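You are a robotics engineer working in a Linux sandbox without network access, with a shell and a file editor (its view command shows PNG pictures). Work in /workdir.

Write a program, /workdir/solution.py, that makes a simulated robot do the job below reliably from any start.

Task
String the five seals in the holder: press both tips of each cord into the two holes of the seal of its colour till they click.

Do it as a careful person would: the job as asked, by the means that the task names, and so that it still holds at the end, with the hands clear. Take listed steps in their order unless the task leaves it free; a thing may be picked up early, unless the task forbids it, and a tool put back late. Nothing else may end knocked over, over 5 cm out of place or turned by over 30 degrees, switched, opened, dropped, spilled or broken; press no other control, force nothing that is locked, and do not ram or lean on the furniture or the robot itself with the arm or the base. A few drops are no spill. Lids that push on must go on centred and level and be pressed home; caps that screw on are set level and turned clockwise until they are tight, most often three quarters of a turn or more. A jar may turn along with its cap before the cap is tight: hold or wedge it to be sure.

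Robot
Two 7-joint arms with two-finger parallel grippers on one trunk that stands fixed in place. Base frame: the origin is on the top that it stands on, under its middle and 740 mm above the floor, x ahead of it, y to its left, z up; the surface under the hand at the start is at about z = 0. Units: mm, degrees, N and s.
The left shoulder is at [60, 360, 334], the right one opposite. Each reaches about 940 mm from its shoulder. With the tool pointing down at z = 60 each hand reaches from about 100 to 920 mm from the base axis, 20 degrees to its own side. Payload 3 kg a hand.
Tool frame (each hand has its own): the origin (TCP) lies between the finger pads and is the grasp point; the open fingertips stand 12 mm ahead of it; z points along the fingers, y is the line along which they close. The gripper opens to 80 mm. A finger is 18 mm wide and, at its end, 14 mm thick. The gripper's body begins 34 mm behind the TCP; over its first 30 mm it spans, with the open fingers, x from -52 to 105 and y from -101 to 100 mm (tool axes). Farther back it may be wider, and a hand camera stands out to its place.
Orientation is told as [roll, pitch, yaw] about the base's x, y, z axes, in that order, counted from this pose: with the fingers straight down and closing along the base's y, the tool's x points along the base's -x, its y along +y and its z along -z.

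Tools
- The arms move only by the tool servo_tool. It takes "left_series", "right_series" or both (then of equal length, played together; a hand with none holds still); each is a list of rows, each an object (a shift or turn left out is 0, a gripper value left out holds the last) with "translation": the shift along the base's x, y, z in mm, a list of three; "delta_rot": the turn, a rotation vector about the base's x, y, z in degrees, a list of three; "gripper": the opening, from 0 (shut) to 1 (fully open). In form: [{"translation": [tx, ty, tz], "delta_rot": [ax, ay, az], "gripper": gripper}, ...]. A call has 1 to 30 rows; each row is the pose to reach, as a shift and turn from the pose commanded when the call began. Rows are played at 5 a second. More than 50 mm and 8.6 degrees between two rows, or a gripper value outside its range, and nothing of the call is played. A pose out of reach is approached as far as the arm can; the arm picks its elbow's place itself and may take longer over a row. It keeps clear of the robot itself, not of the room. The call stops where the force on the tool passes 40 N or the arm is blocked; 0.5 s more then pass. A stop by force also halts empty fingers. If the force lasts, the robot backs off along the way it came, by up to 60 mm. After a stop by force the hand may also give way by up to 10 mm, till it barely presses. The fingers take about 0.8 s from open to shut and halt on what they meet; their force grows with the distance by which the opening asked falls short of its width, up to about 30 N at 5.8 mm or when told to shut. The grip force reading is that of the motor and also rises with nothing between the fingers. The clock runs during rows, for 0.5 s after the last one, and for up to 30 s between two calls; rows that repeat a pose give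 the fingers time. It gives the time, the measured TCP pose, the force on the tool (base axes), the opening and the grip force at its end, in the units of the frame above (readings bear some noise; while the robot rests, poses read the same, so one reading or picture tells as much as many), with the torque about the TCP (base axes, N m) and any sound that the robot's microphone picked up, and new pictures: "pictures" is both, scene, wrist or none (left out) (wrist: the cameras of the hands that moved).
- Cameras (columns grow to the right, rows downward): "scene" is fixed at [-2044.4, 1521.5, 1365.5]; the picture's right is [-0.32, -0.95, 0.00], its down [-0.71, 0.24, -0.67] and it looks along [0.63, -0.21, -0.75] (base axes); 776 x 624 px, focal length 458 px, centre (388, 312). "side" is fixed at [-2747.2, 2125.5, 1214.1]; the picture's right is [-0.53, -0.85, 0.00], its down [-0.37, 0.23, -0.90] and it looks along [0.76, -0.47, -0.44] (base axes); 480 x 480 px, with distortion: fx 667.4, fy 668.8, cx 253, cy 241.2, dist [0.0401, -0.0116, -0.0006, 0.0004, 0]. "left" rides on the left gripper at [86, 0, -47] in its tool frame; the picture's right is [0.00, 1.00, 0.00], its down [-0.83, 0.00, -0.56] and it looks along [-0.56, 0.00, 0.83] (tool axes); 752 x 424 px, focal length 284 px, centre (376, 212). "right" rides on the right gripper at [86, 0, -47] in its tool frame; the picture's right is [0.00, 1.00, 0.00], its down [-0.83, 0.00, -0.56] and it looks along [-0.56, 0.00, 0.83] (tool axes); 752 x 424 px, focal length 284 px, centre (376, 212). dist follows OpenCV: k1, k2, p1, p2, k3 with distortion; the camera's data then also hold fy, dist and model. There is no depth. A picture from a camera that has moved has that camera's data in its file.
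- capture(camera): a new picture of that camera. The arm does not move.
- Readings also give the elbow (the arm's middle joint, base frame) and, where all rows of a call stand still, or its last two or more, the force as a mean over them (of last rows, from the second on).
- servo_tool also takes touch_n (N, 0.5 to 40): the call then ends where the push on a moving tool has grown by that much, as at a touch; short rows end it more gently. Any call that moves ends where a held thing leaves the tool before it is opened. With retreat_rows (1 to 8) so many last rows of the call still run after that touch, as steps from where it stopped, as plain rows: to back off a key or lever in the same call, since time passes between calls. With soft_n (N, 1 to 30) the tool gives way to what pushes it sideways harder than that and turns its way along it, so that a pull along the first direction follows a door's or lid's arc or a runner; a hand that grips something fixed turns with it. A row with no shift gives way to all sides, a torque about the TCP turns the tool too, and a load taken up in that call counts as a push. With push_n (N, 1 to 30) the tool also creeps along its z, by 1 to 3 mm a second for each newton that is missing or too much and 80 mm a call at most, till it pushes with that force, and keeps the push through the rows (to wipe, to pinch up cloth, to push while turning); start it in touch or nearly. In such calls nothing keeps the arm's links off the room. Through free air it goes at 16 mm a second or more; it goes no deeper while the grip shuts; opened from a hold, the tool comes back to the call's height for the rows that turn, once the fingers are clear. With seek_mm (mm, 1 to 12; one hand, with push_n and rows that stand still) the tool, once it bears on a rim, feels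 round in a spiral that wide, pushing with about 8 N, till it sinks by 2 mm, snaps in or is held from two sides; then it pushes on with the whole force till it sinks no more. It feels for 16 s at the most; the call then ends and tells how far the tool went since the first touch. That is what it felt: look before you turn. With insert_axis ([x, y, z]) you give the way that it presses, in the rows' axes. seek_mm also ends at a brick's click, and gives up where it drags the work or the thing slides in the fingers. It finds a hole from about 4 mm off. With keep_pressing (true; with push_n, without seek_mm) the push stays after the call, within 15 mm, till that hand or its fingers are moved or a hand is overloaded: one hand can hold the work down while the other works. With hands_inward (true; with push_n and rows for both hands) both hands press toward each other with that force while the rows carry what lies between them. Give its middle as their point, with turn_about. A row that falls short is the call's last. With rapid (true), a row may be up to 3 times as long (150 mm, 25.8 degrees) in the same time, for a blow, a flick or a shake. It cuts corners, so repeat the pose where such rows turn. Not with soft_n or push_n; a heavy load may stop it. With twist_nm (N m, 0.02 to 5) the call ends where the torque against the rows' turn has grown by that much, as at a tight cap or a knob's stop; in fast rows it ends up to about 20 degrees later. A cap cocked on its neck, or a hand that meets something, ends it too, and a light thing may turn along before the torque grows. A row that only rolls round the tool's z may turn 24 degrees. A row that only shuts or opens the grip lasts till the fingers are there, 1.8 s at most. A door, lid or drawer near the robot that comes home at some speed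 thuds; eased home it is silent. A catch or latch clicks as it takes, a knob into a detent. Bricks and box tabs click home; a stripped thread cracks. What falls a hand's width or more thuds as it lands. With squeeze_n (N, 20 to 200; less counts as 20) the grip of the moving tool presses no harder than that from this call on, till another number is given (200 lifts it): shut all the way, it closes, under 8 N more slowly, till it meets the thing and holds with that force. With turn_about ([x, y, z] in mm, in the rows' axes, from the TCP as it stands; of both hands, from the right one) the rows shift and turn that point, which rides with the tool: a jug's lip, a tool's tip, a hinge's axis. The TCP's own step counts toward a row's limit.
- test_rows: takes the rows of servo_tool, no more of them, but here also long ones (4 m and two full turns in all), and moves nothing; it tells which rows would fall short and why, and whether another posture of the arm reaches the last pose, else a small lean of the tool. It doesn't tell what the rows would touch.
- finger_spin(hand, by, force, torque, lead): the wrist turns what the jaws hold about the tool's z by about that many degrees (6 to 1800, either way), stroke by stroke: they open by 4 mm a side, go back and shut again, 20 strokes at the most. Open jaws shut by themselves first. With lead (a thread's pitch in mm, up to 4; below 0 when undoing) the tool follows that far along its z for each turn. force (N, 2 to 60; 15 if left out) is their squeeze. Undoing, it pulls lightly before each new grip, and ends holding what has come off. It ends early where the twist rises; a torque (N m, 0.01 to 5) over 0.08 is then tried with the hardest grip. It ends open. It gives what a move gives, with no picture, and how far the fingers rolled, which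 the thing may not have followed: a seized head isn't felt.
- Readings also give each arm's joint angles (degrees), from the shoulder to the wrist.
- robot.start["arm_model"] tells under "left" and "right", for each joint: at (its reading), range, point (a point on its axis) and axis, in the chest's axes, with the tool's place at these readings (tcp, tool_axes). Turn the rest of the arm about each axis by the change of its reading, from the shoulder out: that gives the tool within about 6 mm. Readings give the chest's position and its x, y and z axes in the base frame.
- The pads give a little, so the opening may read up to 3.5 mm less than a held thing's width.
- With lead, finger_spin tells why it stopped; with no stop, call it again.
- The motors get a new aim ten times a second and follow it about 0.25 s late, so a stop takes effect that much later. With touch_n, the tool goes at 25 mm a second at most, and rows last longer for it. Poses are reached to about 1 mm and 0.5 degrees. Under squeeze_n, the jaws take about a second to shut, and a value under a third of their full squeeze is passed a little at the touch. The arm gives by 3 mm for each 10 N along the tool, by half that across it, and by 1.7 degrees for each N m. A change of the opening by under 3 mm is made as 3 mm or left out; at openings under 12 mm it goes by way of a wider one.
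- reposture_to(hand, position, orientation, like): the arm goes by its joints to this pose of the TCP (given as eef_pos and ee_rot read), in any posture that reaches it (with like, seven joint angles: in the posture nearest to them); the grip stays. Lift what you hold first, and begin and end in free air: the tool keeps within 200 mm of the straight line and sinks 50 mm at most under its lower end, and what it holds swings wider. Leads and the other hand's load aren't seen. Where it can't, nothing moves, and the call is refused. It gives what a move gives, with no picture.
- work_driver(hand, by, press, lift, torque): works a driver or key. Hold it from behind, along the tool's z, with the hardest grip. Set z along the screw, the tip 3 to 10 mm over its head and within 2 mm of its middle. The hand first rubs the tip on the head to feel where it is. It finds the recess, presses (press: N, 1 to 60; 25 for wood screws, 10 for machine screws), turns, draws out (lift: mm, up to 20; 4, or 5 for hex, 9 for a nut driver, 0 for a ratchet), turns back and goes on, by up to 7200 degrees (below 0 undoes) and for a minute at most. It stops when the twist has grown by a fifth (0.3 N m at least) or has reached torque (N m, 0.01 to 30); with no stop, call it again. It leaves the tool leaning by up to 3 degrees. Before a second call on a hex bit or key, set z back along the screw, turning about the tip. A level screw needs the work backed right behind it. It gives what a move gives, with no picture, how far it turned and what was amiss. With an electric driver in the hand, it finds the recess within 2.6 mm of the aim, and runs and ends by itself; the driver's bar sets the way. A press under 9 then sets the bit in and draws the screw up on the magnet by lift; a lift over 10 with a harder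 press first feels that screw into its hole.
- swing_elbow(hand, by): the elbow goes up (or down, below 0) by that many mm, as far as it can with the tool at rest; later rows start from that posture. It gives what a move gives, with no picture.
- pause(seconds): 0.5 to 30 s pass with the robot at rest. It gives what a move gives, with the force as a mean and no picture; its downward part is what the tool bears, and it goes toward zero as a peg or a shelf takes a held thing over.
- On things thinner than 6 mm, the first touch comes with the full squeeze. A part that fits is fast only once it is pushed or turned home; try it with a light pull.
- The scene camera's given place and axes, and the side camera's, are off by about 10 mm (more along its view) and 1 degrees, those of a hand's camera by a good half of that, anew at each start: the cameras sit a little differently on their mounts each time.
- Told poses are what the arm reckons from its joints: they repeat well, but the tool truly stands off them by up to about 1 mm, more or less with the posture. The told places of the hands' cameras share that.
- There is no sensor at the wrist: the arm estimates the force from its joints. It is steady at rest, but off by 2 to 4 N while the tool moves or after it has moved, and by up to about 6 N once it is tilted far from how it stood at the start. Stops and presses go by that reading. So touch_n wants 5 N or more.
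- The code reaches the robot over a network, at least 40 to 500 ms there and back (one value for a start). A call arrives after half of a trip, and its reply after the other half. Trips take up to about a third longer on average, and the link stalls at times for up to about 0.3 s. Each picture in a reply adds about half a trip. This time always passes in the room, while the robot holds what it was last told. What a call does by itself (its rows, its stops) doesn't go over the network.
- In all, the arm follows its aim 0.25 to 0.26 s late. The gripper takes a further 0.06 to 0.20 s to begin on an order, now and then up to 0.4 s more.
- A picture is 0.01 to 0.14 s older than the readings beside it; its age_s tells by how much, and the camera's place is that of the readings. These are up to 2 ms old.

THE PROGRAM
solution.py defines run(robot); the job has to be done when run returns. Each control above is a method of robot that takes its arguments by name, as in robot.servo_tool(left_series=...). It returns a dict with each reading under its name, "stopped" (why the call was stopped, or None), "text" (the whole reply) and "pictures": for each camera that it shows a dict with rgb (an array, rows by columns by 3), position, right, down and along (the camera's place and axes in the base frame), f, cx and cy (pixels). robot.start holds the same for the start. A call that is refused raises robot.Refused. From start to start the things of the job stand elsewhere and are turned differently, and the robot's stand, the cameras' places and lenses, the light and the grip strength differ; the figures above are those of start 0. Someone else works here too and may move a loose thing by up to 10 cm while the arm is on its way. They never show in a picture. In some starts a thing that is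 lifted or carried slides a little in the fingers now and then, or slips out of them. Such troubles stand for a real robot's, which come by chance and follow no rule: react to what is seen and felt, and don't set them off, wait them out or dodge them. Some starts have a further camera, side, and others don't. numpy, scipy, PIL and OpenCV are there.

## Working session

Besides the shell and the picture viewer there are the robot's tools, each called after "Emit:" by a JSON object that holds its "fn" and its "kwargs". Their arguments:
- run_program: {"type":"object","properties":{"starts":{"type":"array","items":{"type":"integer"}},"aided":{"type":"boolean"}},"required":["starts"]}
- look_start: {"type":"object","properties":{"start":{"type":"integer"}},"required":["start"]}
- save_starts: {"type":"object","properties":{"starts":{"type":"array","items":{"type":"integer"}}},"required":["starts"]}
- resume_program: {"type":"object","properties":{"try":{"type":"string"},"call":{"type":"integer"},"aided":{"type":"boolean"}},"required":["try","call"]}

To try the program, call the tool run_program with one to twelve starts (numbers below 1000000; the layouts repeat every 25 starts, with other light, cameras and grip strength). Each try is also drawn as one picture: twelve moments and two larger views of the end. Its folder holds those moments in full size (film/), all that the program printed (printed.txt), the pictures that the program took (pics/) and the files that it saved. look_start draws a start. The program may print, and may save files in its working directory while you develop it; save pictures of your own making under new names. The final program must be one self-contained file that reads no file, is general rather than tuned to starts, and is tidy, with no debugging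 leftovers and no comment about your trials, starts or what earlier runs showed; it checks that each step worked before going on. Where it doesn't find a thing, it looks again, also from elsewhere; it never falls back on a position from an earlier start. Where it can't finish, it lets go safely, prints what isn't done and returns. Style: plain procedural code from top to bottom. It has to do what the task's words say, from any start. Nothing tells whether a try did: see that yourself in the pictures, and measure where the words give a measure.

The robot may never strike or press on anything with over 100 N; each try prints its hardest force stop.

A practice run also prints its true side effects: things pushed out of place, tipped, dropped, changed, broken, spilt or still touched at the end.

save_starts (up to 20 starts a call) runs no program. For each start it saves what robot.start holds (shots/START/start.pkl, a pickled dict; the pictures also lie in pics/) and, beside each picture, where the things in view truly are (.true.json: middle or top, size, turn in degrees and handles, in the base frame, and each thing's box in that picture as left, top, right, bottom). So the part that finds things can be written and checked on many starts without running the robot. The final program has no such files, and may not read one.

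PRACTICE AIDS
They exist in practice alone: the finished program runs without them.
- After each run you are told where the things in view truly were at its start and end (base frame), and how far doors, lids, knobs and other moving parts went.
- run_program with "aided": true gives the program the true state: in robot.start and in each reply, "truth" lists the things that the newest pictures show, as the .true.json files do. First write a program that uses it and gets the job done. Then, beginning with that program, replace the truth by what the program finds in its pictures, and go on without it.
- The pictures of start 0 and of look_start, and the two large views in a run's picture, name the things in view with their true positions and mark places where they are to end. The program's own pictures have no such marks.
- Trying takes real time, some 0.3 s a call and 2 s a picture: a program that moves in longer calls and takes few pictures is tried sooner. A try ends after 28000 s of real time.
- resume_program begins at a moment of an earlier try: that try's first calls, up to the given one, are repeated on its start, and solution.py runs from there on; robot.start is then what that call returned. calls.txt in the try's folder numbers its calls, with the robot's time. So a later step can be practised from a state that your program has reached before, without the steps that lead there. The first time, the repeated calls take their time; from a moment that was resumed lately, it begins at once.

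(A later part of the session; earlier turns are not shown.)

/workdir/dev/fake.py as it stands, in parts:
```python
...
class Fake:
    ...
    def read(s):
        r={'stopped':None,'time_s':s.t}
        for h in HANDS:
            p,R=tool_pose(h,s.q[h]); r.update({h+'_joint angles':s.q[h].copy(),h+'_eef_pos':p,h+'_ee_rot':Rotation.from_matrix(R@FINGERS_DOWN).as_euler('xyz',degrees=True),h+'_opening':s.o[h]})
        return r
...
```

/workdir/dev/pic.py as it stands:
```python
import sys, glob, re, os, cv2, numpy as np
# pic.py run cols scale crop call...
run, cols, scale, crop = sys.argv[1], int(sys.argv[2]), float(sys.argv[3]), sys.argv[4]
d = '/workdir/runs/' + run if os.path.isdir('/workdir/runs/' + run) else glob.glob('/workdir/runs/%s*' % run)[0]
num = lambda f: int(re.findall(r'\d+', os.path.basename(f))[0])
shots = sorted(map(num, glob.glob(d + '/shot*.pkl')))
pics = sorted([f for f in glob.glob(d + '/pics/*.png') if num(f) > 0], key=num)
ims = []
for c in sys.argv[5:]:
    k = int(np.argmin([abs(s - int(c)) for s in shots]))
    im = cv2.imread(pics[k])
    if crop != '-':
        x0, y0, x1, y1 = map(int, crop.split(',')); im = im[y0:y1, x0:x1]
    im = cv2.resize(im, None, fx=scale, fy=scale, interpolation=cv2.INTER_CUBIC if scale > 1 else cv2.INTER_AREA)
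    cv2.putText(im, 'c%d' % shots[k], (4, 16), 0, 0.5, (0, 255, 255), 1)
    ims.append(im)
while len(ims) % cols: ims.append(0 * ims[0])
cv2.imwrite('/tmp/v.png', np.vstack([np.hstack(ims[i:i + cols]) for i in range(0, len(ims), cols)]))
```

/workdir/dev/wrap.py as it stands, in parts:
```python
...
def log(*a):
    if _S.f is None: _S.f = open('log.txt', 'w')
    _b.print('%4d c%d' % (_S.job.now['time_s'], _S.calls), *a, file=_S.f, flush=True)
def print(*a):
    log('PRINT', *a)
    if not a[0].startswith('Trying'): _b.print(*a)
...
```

```bash
cd /workdir && for s in 0 2 6; do grep -B3 -A1 "passed its limit" runs/021_start$s/log.txt | grep -v "stretches\|^--" | cut -c1-125 | sed 's/STOPPED servo_tool stopped//; s/the force on the tool passed its//'; done; grep -B12 -A3 "HEARD pop" runs/021_start2/log.txt | cut -c1-150; cat dev/probes.py
```

```text
1476 c992 fit [199.1  27.8   4.3] -53 -1 T-me [ 0.9 -0.8 -0.3] yaw -144.0 tilt 90
1476 c992 pinch right [129.6  56.9   2.5] [1. 0. 0.] (0, 0, 0) 8.2
1489 c1000  in row 1 (right hand):  limit at 42 N (the reading
1491 c1000 gripped -0.1 [ 0.3 -0.5  0.3] 0.3  1.9:1 1.7:5
 256 c169 pinch right [133.5  36.5   5.5] [-0.8 -0.5  0.1] (0, 180, 0) 1.3
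 268 c176 gripped 0.6 [-0.1 -0.3  0.5] 4.6  2.4:4 2.4:8
 271 c179 lay [148.7  47.8   4. ] 163 1.4 True False
 274 c182  in row 29 (right hand):  limit at 40 N (the readin
 290 c190 open oo o- oo oo oo
1561 c1062 fit [141.1 -17.4   4. ] 127 -1 T-me [-0.1  0.4  0. ] yaw -143.0 tilt 90
1561 c1062 pinch left [155.1 -35.7   4. ] [-0.6  0.8 -0.1] (0, 180, 0) 2.6
1571 c1069  in row 1 (left hand):  limit at 40 N (the readings
1572 c1069 gripped 0.1 [0.5 0.3 0.5] 0.0  2.3:-0 1.9:3
  97 c48 fit [ 348.5 -204.8    4.2] -35 -3 T-me [ 0.5 -0.2 -0.2] yaw -125.0 tilt 90
  97 c48 pinch right [ 332.2 -193.6    4. ] [ 0.8 -0.6  0.3] (0, 0, 0) 4.1
 111 c55  in row 1 (right hand):  limit at 40 N (the reading
 113 c55 gripped -0.2 [ 0.1 -0.2 -0.2] 6.0  1.6:2 1.6:6
1453 c842 fit [ 169.  -131.5    4.7] -157 -1 T-me [-1.  -0.5 -0.7] yaw -66.0 tilt 90
1453 c842 pinch right [ 188.2 -122.5    4. ] [-0.9 -0.4 -0.3] (25, 180, 0) 3.8
1466 c848  in row 1 (right hand):  limit at 40 N (the reading
1469 c849 gripped 0.1 [-0.4  0.2  0. ] 0.0  1.9:-0
1888 c1093 STEP white press right [ 138.1 -111.5    4. ] (45, 0, 0) 0
1890 c1094 views [37.5 65.  30. ] [0. 0. 0.] [48.7 16.4] 23
1899 c1100 fit [ 138.2 -111.     5.2] 152 -1 T-me [-0.2  0.  -1.2] yaw 62.0 tilt 90
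1908 c1107  in row 1 (right hand):  limit at 40 N (the reading
1911 c1108 gripped -0.1 [-0.   0.3 -0.1] 6.5  3.6:2 2.5:2 2.0:2 1.7:1
 886 c610 stretches 4 [([135.0, -100.0, 7.0], 1.4), ([142.0, -106.0, 8.0], 2.4), ([148.0, -110.0, 12.0], 3.4), ([156.0, -115.0, 12.0], 4.2), ([163.0, 
 886 c610 pinch right [ 188.9 -125.4    7. ] [-0.9  0.2  0.3] (0, 0, 0) 10.5
 897 c617 gripped 0.4 [-0.5  0.1  0.4] 0.0  2.2:4 2.2:6
 900 c620 lay [ 173.  -191.9    4. ] -157 3.9 True False
 922 c633 open -- -- oo -o oo
 932 c642 survey 3 gr
 932 c642 choices [('green', 45.0), ('blue', 13.4), ('white', 8.9)]
 932 c642 STEP white move right [219. -52.   4.] (0, 0, 0) 1.9
 939 c643 views [-35.4  35.4   0. ] [-35.4 -35.4   0. ] [16.3 16.3] 33
 951 c651 fit [215.8 -51.8   4.5] 0 -1 T-me [ 2.2 -0.2 -0.5] yaw -90.0 tilt 90
 958 c655 gripped 1.2 [-1.  -0.1  1.3] 6.6 
 959 c656 lay [ 118.8 -190.3    4. ] -155 2.8 True False
 961 c658 HEARD pop
 981 c671 open -- -- oo Xo oo
 981 c671 survey 0 wh(117,-191,-160)(160,-24,-59)
 997 c681 gaps green right -42 133 2 [([0.33, 0.39], '[-119.6   -7.8  -54.8]')]
import re,glob,sys,numpy as np
rows=[]
for f in sorted(glob.glob('/workdir/runs/%s*/log.txt'%sys.argv[1])):
    L=open(f).read().split('\n')
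    for i,l in enumerate(L):
        if ' above ' in l:
            z=re.search(r'T-me \[(.*?)\]',l); z=[float(x) for x in z.group(1).split()] if z else [0,0,0]
            ab=l.split()[3:5]
        m=re.match(r' *\d+ c(\d+) probe (\S+) (.*)',l)
        if m:
            u=float(m.group(2)); tr=[(4-float(a),float(b)-u) for a,b in re.findall(r'(-?[\d.]+):(-?\d+)',m.group(3))]
            nx=[x for x in L[i+1:i+5] if ' pushed ' in x or ' above ' in x][:1]
            t2=[];ok='-'
            if nx and 'pushed' in nx[0]:
                t2=[(10.5-float(a),float(b)-u) for a,b in re.findall(r'(-?[\d.]+):(-?\d+)',nx[0])]; ok=nx[0].split()[3]
            rows.append((f.split('/')[-2][-3:],m.group(1),ab,z,tr,t2,ok))
print(len(rows),'depth at end of probe (clicked):',np.sort([r[4][-1][0] for r in rows if r[6]=='True']).round(1)[:15])
print('peak force',np.percentile([max(b for a,b in r[4]+r[5]) for r in rows if r[6]=='True'],[10,50,90,100]))
for r in rows:
    if r[6]!='True' or r[4][-1][0]<3: print(r[0],r[1],*r[2],r[3],r[6],' '.join('%.1f:%d'%x for x in r[4]),'|',' '.join('%.1f:%d'%x for x in r[5]))
```

```bash
cd /workdir && cat > /tmp/p1.py <<'EOF'
import glob, re, numpy as np
R = []
for d in sorted(glob.glob('/workdir/runs/02[01]_*')):
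    L = open(d + '/log.txt').read().split('\n')
    for i, l in enumerate(L):
        if ' probe ' in l:
            un = float(l.split('probe')[1].split()[0])
            tr = np.array([(4 - float(a), float(b) - un) for a, b in re.findall(r'(-?\d+\.\d):(-?\d+)', l)])
            ab = next(x for x in L[i::-1] if ' above ' in x)
            ahead = float(ab.split('above')[1].split()[0]); tz = re.search(r'T-me \[(.*?)\]', ab)
            nxt = ' '.join(L[i + 1:i + 3]); hit = 'pushed' in nxt or 'snap' in L[i - 1]
            if len(tr) == 0: continue
            k = np.argmax(tr[:, 1] >= 3.5) if (tr[:, 1] >= 3.5).any() else len(tr) - 1
            R.append((hit, tr[-1, 0], tr[-1, 0] - tr[k, 0], ahead, d[-11:], l.split()[1], tz and tz[1], ' '.join('%.1f:%d' % tuple(t) for t in tr)))
print(len(R), sum(r[0] for r in R))
for r in sorted(R, key=lambda r: r[1])[:34]: print(int(r[0]), '%.1f %.1f' % r[1:3], *r[3:])
EOF
python3 /tmp/p1.py; python3 dev/pic.py 021_start18 2 2 200,150,560,424 164 172
```

```text
250 238
0 0.2 0.1 0.0 021_start18 c168 -0.8  0.4  0.3 0.2:1 0.1:5 0.2:12
0 0.3 0.4 -1.8 021_start18 c177 -0.8  0.4  0.4 0.0:0 -0.1:4 -0.1:10 0.3:13
0 1.1 0.1 0.0 /020_start2 c1047 -1.1 -0.5  0.9 0.3:1 1.0:4 1.1:6 1.1:11 1.1:13
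0 1.4 0.0 0.0 /021_start2 c1371 -0.6  0.   0.7 0.2:-1 1.4:0 1.4:5 1.4:7 1.4:13
0 1.6 2.1 0.0 021_start16 c644 -1.   0.1 -2.4 -0.8:3 -0.5:5 0.1:8 0.8:10 1.6:12
0 1.6 0.2 -1.8 021_start16 c654 -0.6 -0.5 -2.9 0.2:1 1.4:3 1.4:7 1.6:9 1.6:11
0 1.7 3.2 -3.6 021_start16 c1138 -1.3  0.2 -2.  -1.5:5 0.3:5 1.6:5 1.6:9 1.7:12
0 1.8 3.3 1.8 021_start16 c664 -1.5 -0.  -3.1 -1.5:4 -0.3:5 0.7:7 1.5:8 1.8:12
0 1.9 2.4 0.0 021_start16 c1109 -1.3 -0.3 -2.4 -1.3:2 -0.5:4 0.2:6 1.1:10 1.9:12
0 1.9 0.2 -1.8 021_start16 c1119 -1.5  0.6 -2.6 -0.3:2 1.1:2 1.7:4 1.8:10 1.9:13
0 1.9 3.4 1.8 021_start16 c1128 -1.4 -0.  -1.7 -1.5:5 0.6:4 1.8:9 1.9:13
0 2.1 4.5 3.6 021_start16 c1148 -0.6  0.4 -2.  -2.4:8 0.1:7 1.0:7 2.0:11 2.1:13
1 2.2 2.4 -3.6 021_start16 c675 -0.7 -0.2 -2.9 -1.4:3 -0.2:5 1.4:5 1.4:8 1.8:10 2.2:14
1 2.3 1.5 0.0 021_start18 c1030 -0.6 -0.1 -1.2 -0.7:1 0.5:3 0.8:4 1.3:7 2.1:10 2.3:12
1 2.4 2.5 0.0 020_start19 c512 -0.3  0.4 -1.3 -0.9:2 -0.1:5 0.9:7 1.2:10 1.8:11 2.4:14
1 2.5 1.6 0.0 020_start20 c746 -0.5  0.7 -1.5 -0.9:1 -0.1:2 0.9:5 1.1:6 2.1:10 2.5:11
1 2.7 2.2 0.0 /021_start6 c381  0.3  0.5 -1.1 0.0:3 0.5:4 1.5:7 1.8:9 2.7:12
1 2.9 2.2 0.0 020_start17 c865 -0.6  0.5 -0.  -0.5:2 0.7:4 1.1:5 1.8:7 2.2:10 2.9:12
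1 2.9 1.9 0.0 020_start18 c623 -0.6 -0.1 -0.6 -0.3:2 0.5:3 1.0:5 1.9:7 2.2:9 2.9:11
1 2.9 2.0 0.0 /021_start4 c1059  0.2 -0.   0.  -0.3:3 0.9:5 1.4:5 1.9:8 2.9:11
1 3.0 1.3 0.0 020_start13 c403  0.8 -0.3 -1.  -0.3:0 0.2:3 1.7:5 2.2:7 2.7:9 3.0:11
1 3.0 1.8 0.0 020_start18 c518 -2.1  1.2 -0.9 0.0:0 0.7:3 1.2:4 2.0:8 2.7:10 3.0:13
1 3.0 2.6 0.0 /020_start2 c407  0.  -0.6 -1.8 -0.8:2 0.4:4 0.9:5 1.7:9 2.3:11 3.0:13
1 3.0 2.1 0.0 /020_start3 c900 -0.5  1.1 -0.5 -0.4:-2 0.9:4 1.7:4 2.2:8 2.8:11 3.0:12
1 3.0 1.7 0.0 /021_start6 c1181 -0.1  0.9 -0.6 -0.3:0 0.7:3 1.3:4 2.1:6 2.7:10 3.0:11
1 3.0 2.3 0.0 /021_start7 c230 -0.5 -0.2 -0.9 -0.1:2 0.7:4 1.6:7 2.1:9 3.0:12
1 3.0 2.3 0.0 /021_start9 c353 -0.5 -0.3  0.4 -0.2:2 0.7:5 1.3:5 1.8:8 2.3:11 3.0:12
1 3.1 2.6 0.0 /020_start2 c191  0.6 -0.6 -0.9 -0.3:3 0.5:5 1.5:7 1.7:9 2.2:11 3.1:15
1 3.1 2.7 0.0 /021_start4 c579  0.1  0.4 -0.3 -0.3:2 0.4:4 1.0:4 1.8:7 2.7:10 3.1:12
1 3.1 2.6 0.0 /021_start4 c758  0.3 -0.4  0.5 0.0:3 0.5:5 1.4:6 1.9:8 3.1:12
1 3.1 1.8 0.0 /021_start6 c623 -0.4  0.6 -1.1 -0.6:0 0.8:3 1.3:4 1.9:8 2.4:9 3.1:11
1 3.2 1.9 0.0 020_start18 c175 -0.2 -0.3  0.  -0.2:1 1.3:5 1.8:5 2.5:9 3.2:12
1 3.2 2.1 0.0 020_start18 c881 -0.1 -0.4 -1.2 -0.1:2 1.1:5 2.4:7 2.9:9 3.2:12
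1 3.2 2.0 0.0 020_start23 c280  0.   0.9 -0.5 -0.5:2 1.2:5 1.7:7 2.2:8 3.0:11 3.2:12
```

View /tmp/v.png

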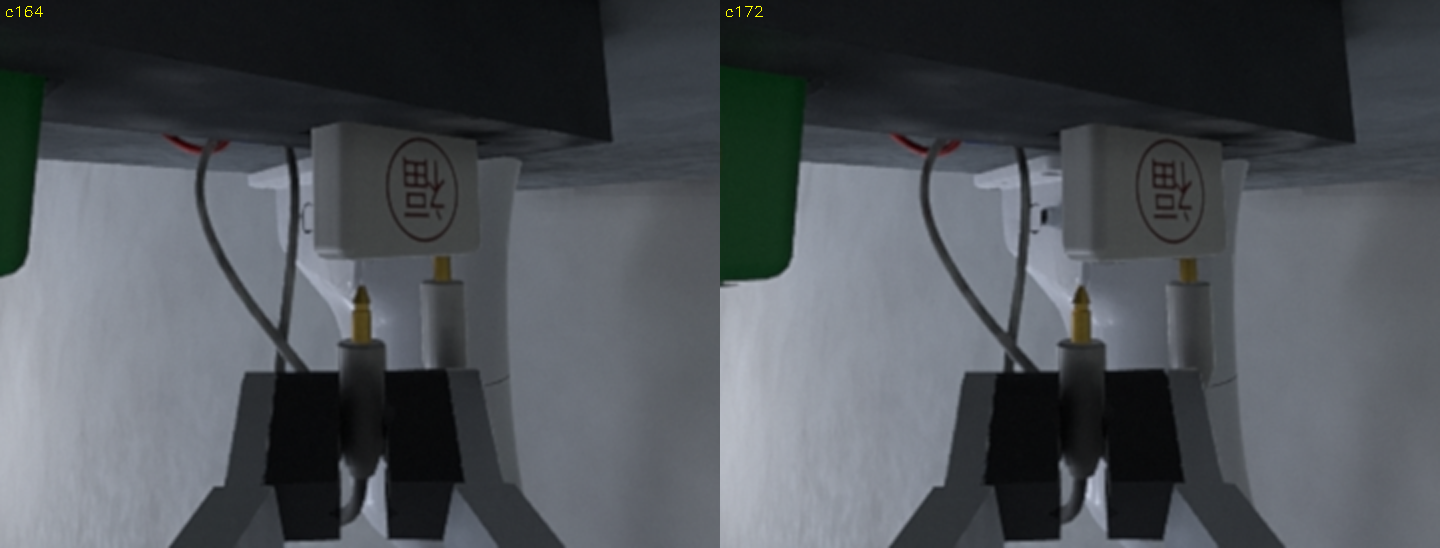

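```bash
cd /workdir && cat > /tmp/p2.py <<'EOF'
import glob, re, numpy as np
np.set_printoptions(precision=2, suppress=True, linewidth=200)
R = []; G = []
for d in sorted(glob.glob('/workdir/runs/019_*') + glob.glob('/workdir/runs/02[01]_*')):
    for l in open(d + '/log.txt'):
        m = re.search(r' fit \[(.*?)\] (-?\d+) (-?\d+) T-me \[(.*?)\] yaw \S+ tilt (\d+)', l)
        if m:
            z = float(m[1].split()[2]); R.append((z, z + float(m[4].split()[2]), int(m[3]), int(m[5]) - 90))
        if ' gaps ' in l and '021' in d:
            for a, b, t in re.findall(r"\(\[([\d.]+), ([\d.]+)\], '\[(.*?)\]?'\)", l):
                v = list(map(float, t.split())); G.append((float(a), float(b), v[2] if len(v) > 2 else 0, np.hypot(*v[:2])))
R = np.array(R); print(len(R))
for lo, hi in ((-9, 0), (0, 2), (2, 6.5), (6.5, 7.5), (7.5, 8.5), (8.5, 10), (10, 15), (15, 99)):
    s = R[(R[:, 0] >= lo) & (R[:, 0] < hi)]
    print(lo, hi, len(s), 'true z', dict(zip(*map(np.ndarray.tolist, np.unique(s[:, 1].round(), return_counts=True)))))
flat = R[np.abs(R[:, 3]) <= 1]; print('pitch of flat', np.percentile(flat[:, 2], [0, 1, 5, 50, 95, 99, 100]), 'tilted', R[np.abs(R[:, 3]) > 3].tolist())
G = np.array(G); ok = G[G[:, 3] < 3]
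print('home', np.sort((ok[:, 1] - ok[:, 0])[ok[:, 2] < 2])[-8:], np.sort(ok[ok[:, 2] < 2, :2].max(1))[:8], 'proud', np.sort((ok[:, 1] - ok[:, 0])[ok[:, 2] > 2])[:6], 'gone', G[G[:, 3] > 15, :2].max(1))
EOF
python3 /tmp/p2.py;  awk '{c=substr($2,2)+0} c>=776 && c<=1080' runs/021_start0/log.txt | grep "STEP\|fit\|high\|pinch\|lay\|survey" | cut -c1-130 | head -40; python3 dev/pic.py 021_start0 4 1.5 100,40,350,280 770 784 859 893 940 978 1028 1085
```

```text
976
-9 0 4 true z {4.0: 4}
0 2 26 true z {4.0: 26}
2 6.5 908 true z {4.0: 880, 5.0: 20, 6.0: 7, 7.0: 1}
6.5 7.5 18 true z {4.0: 12, 5.0: 4, 6.0: 1, 7.0: 1}
7.5 8.5 9 true z {4.0: 4, 5.0: 1, 6.0: 2, 8.0: 2}
8.5 10 6 true z {4.0: 2, 6.0: 2, 7.0: 1, 9.0: 1}
10 15 3 true z {10.0: 1, 12.0: 1, 13.0: 1}
15 99 2 true z {14.0: 1, 36.0: 1}
pitch of flat [-20. -10.  -5.   0.   3.   8.  13.] tilted [[4.4, 5.0, -11.0, -13.0], [4.3, 5.0, -9.0, -5.0], [4.8, 6.0, 8.0, 11.0], [4.6, 5.0, -12.0, -12.0], [5.2, 5.0, -8.0, -9.0], [3.3, 4.0, 10.0, -5.0], [10.8, 10.0, -44.0, -43.0], [4.8, 4.0, -6.0, -4.0], [7.6, 8.0, -26.0, -29.0], [7.6, 8.0, -31.0, -31.0], [5.9, 5.0, -12.0, -10.0], [5.1, 5.0, -7.0, -10.0], [5.8, 6.0, 8.0, 12.0], [6.9, 6.0, 9.0, 10.0], [5.6, 6.0, 12.0, 10.0], [9.4, 9.0, -36.0, -35.0], [4.8, 4.0, -6.0, -5.0], [5.6, 5.0, -12.0, -12.0], [4.2, 5.0, -7.0, -7.0], [15.5, 14.0, 3.0, -80.0], [3.6, 5.0, -16.0, -10.0], [7.1, 7.0, -7.0, 6.0], [4.6, 3.9999999999999996, -3.0, -6.0], [4.8, 4.0, -2.0, -6.0], [4.2, 6.0, -17.0, -19.0], [3.9, 5.0, -15.0, -11.0], [3.7, 5.0, 8.0, -10.0], [6.0, 7.0, -8.0, -5.0], [4.9, 5.0, -14.0, -13.0], [6.7, 5.0, 6.0, 4.0], [6.2, 6.0, -3.0, -4.0], [8.4, 6.0, -2.0, -4.0], [9.1, 6.0, -3.0, -4.0], [6.2, 6.0, -19.0, -17.0], [7.6, 6.0, -20.0, -20.0], [5.5, 6.0, -12.0, -16.0], [4.6, 3.9999999999999996, -5.0, -4.0],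 [4.7, 5.0, -5.0, -7.0], [5.6, 5.0, -8.0, -11.0], [11.7, 12.0, -54.0, -54.0], [12.7, 13.0, -57.0, -65.0]]
home [-0.04 -0.03 -0.02  0.    0.    0.    0.01  0.05] [0.43 0.44 0.46 0.47 0.48 0.49 0.49 0.51] proud [0.07 0.1  0.16 0.17 0.18 0.19] gone [0.13 0.26 0.23 0.39]
1133 c784 survey 0 wh(199,27,-50)(193,47,-59)
1133 c784 STEP white pull 16
1154 c797 fit [199.4  28.2   3.4] -54 0 T-me [-0.4 -0.2  0.6] yaw -144.0 tilt 90
1154 c797 pinch right [176.4  59.4  20.5] [ 0.8 -0.5 -0.3] (0, 180, 0) 6.2
1175 c809 lay [ 132.3 -130.2    4. ] -180 0.2 True False
1202 c823 survey 0 wh(199,28,-50)(193,47,-59)
1202 c823 STEP white move right [199.2  28.2   4. ] (0, 180, 25) 17.8
1214 c831 fit [199.1  28.3   3.6] -54 0 T-me [-0.1 -0.3  0.4] yaw -144.0 tilt 90
1219 c834 high 7.9 
1228 c841 survey 0 wh(198,27,-50)(193,47,-59)
1228 c841 STEP white move right [193.5  47.7   4. ] (20, 0, 25) 17.9
1239 c849 fit [192.4  49.6   4.4] -60 3 T-me [ 1.6 -2.6 -0.4] yaw -150.0 tilt 90
1244 c852 high 3.345507260638083 
1254 c859 survey 0 wh(199,26,-50)(193,47,-59)
1254 c859 STEP white pull 20
1276 c873 fit [199.1  27.9   4. ] -53 -2 T-me [-0.1  0.1  0. ] yaw -144.0 tilt 90
1276 c873 pinch right [168.6  61.9  23.5] [ 0.9 -0.3 -0.3] (0, 180, 0) 7.8
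1298 c886 lay [ 132.4 -160.2    4. ] -180 0.6 True False
1325 c900 survey 0 wh(199,27,-50)(193,47,-59)
1325 c900 STEP white move right [199.2  27.2   4. ] (0, 0, 25) 23.0
1340 c909 fit [196.7  30.5   3.7] -53 6 T-me [ 2.3 -2.5  0.3] yaw -144.0 tilt 90
1345 c912 high 7.9 
1355 c920 survey 0 wh(199,26,-50)(193,47,-59)
1355 c920 STEP white move right [193.   47.5   4. ] (-15, 180, 25) 24.5
1371 c929 fit [193.1  48.    4.6] -61 1 T-me [ 0.9 -1.  -0.6] yaw -150.0 tilt 90
1376 c932 high 5.079518678608492 
1389 c940 survey 0 wh(199,27,-50)(192,48,-59)
1389 c940 STEP white pull 24
1411 c953 fit [193.5  47.8   4.1] -60 1 T-me [ 0.5 -0.8 -0.1] yaw -150.0 tilt 90
1411 c953 pinch right [169.   63.9  23.5] [ 0.9 -0.3 -0.4] (25, 0, 0) 6.3
1427 c964 lay [ 119.2 -100.2    4. ] -180 0.7 True False
1452 c978 survey 0 wh(199,27,-50)(193,47,-59)
1452 c978 STEP white pull 28
1476 c992 fit [199.1  27.8   4.3] -53 -1 T-me [ 0.9 -0.8 -0.3] yaw -144.0 tilt 90
1476 c992 pinch right [129.6  56.9   2.5] [1. 0. 0.] (0, 0, 0) 8.2
1493 c1003 lay [ 106.3 -130.2    4. ] -180 0.8 True False
1536 c1028 survey 3 wh(242,-132,180)
1536 c1028 STEP white pull 32
1571 c1049 survey 0 wh(237,-117,-69)(225,-127,90)
1571 c1049 STEP white pull 36
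```

```bash
cd /workdir && python3 dev/pic.py 021_start0 4 1 180,40,560,424 788 791 794 797 809 886 1003 1049
```

```text
(no output)
```

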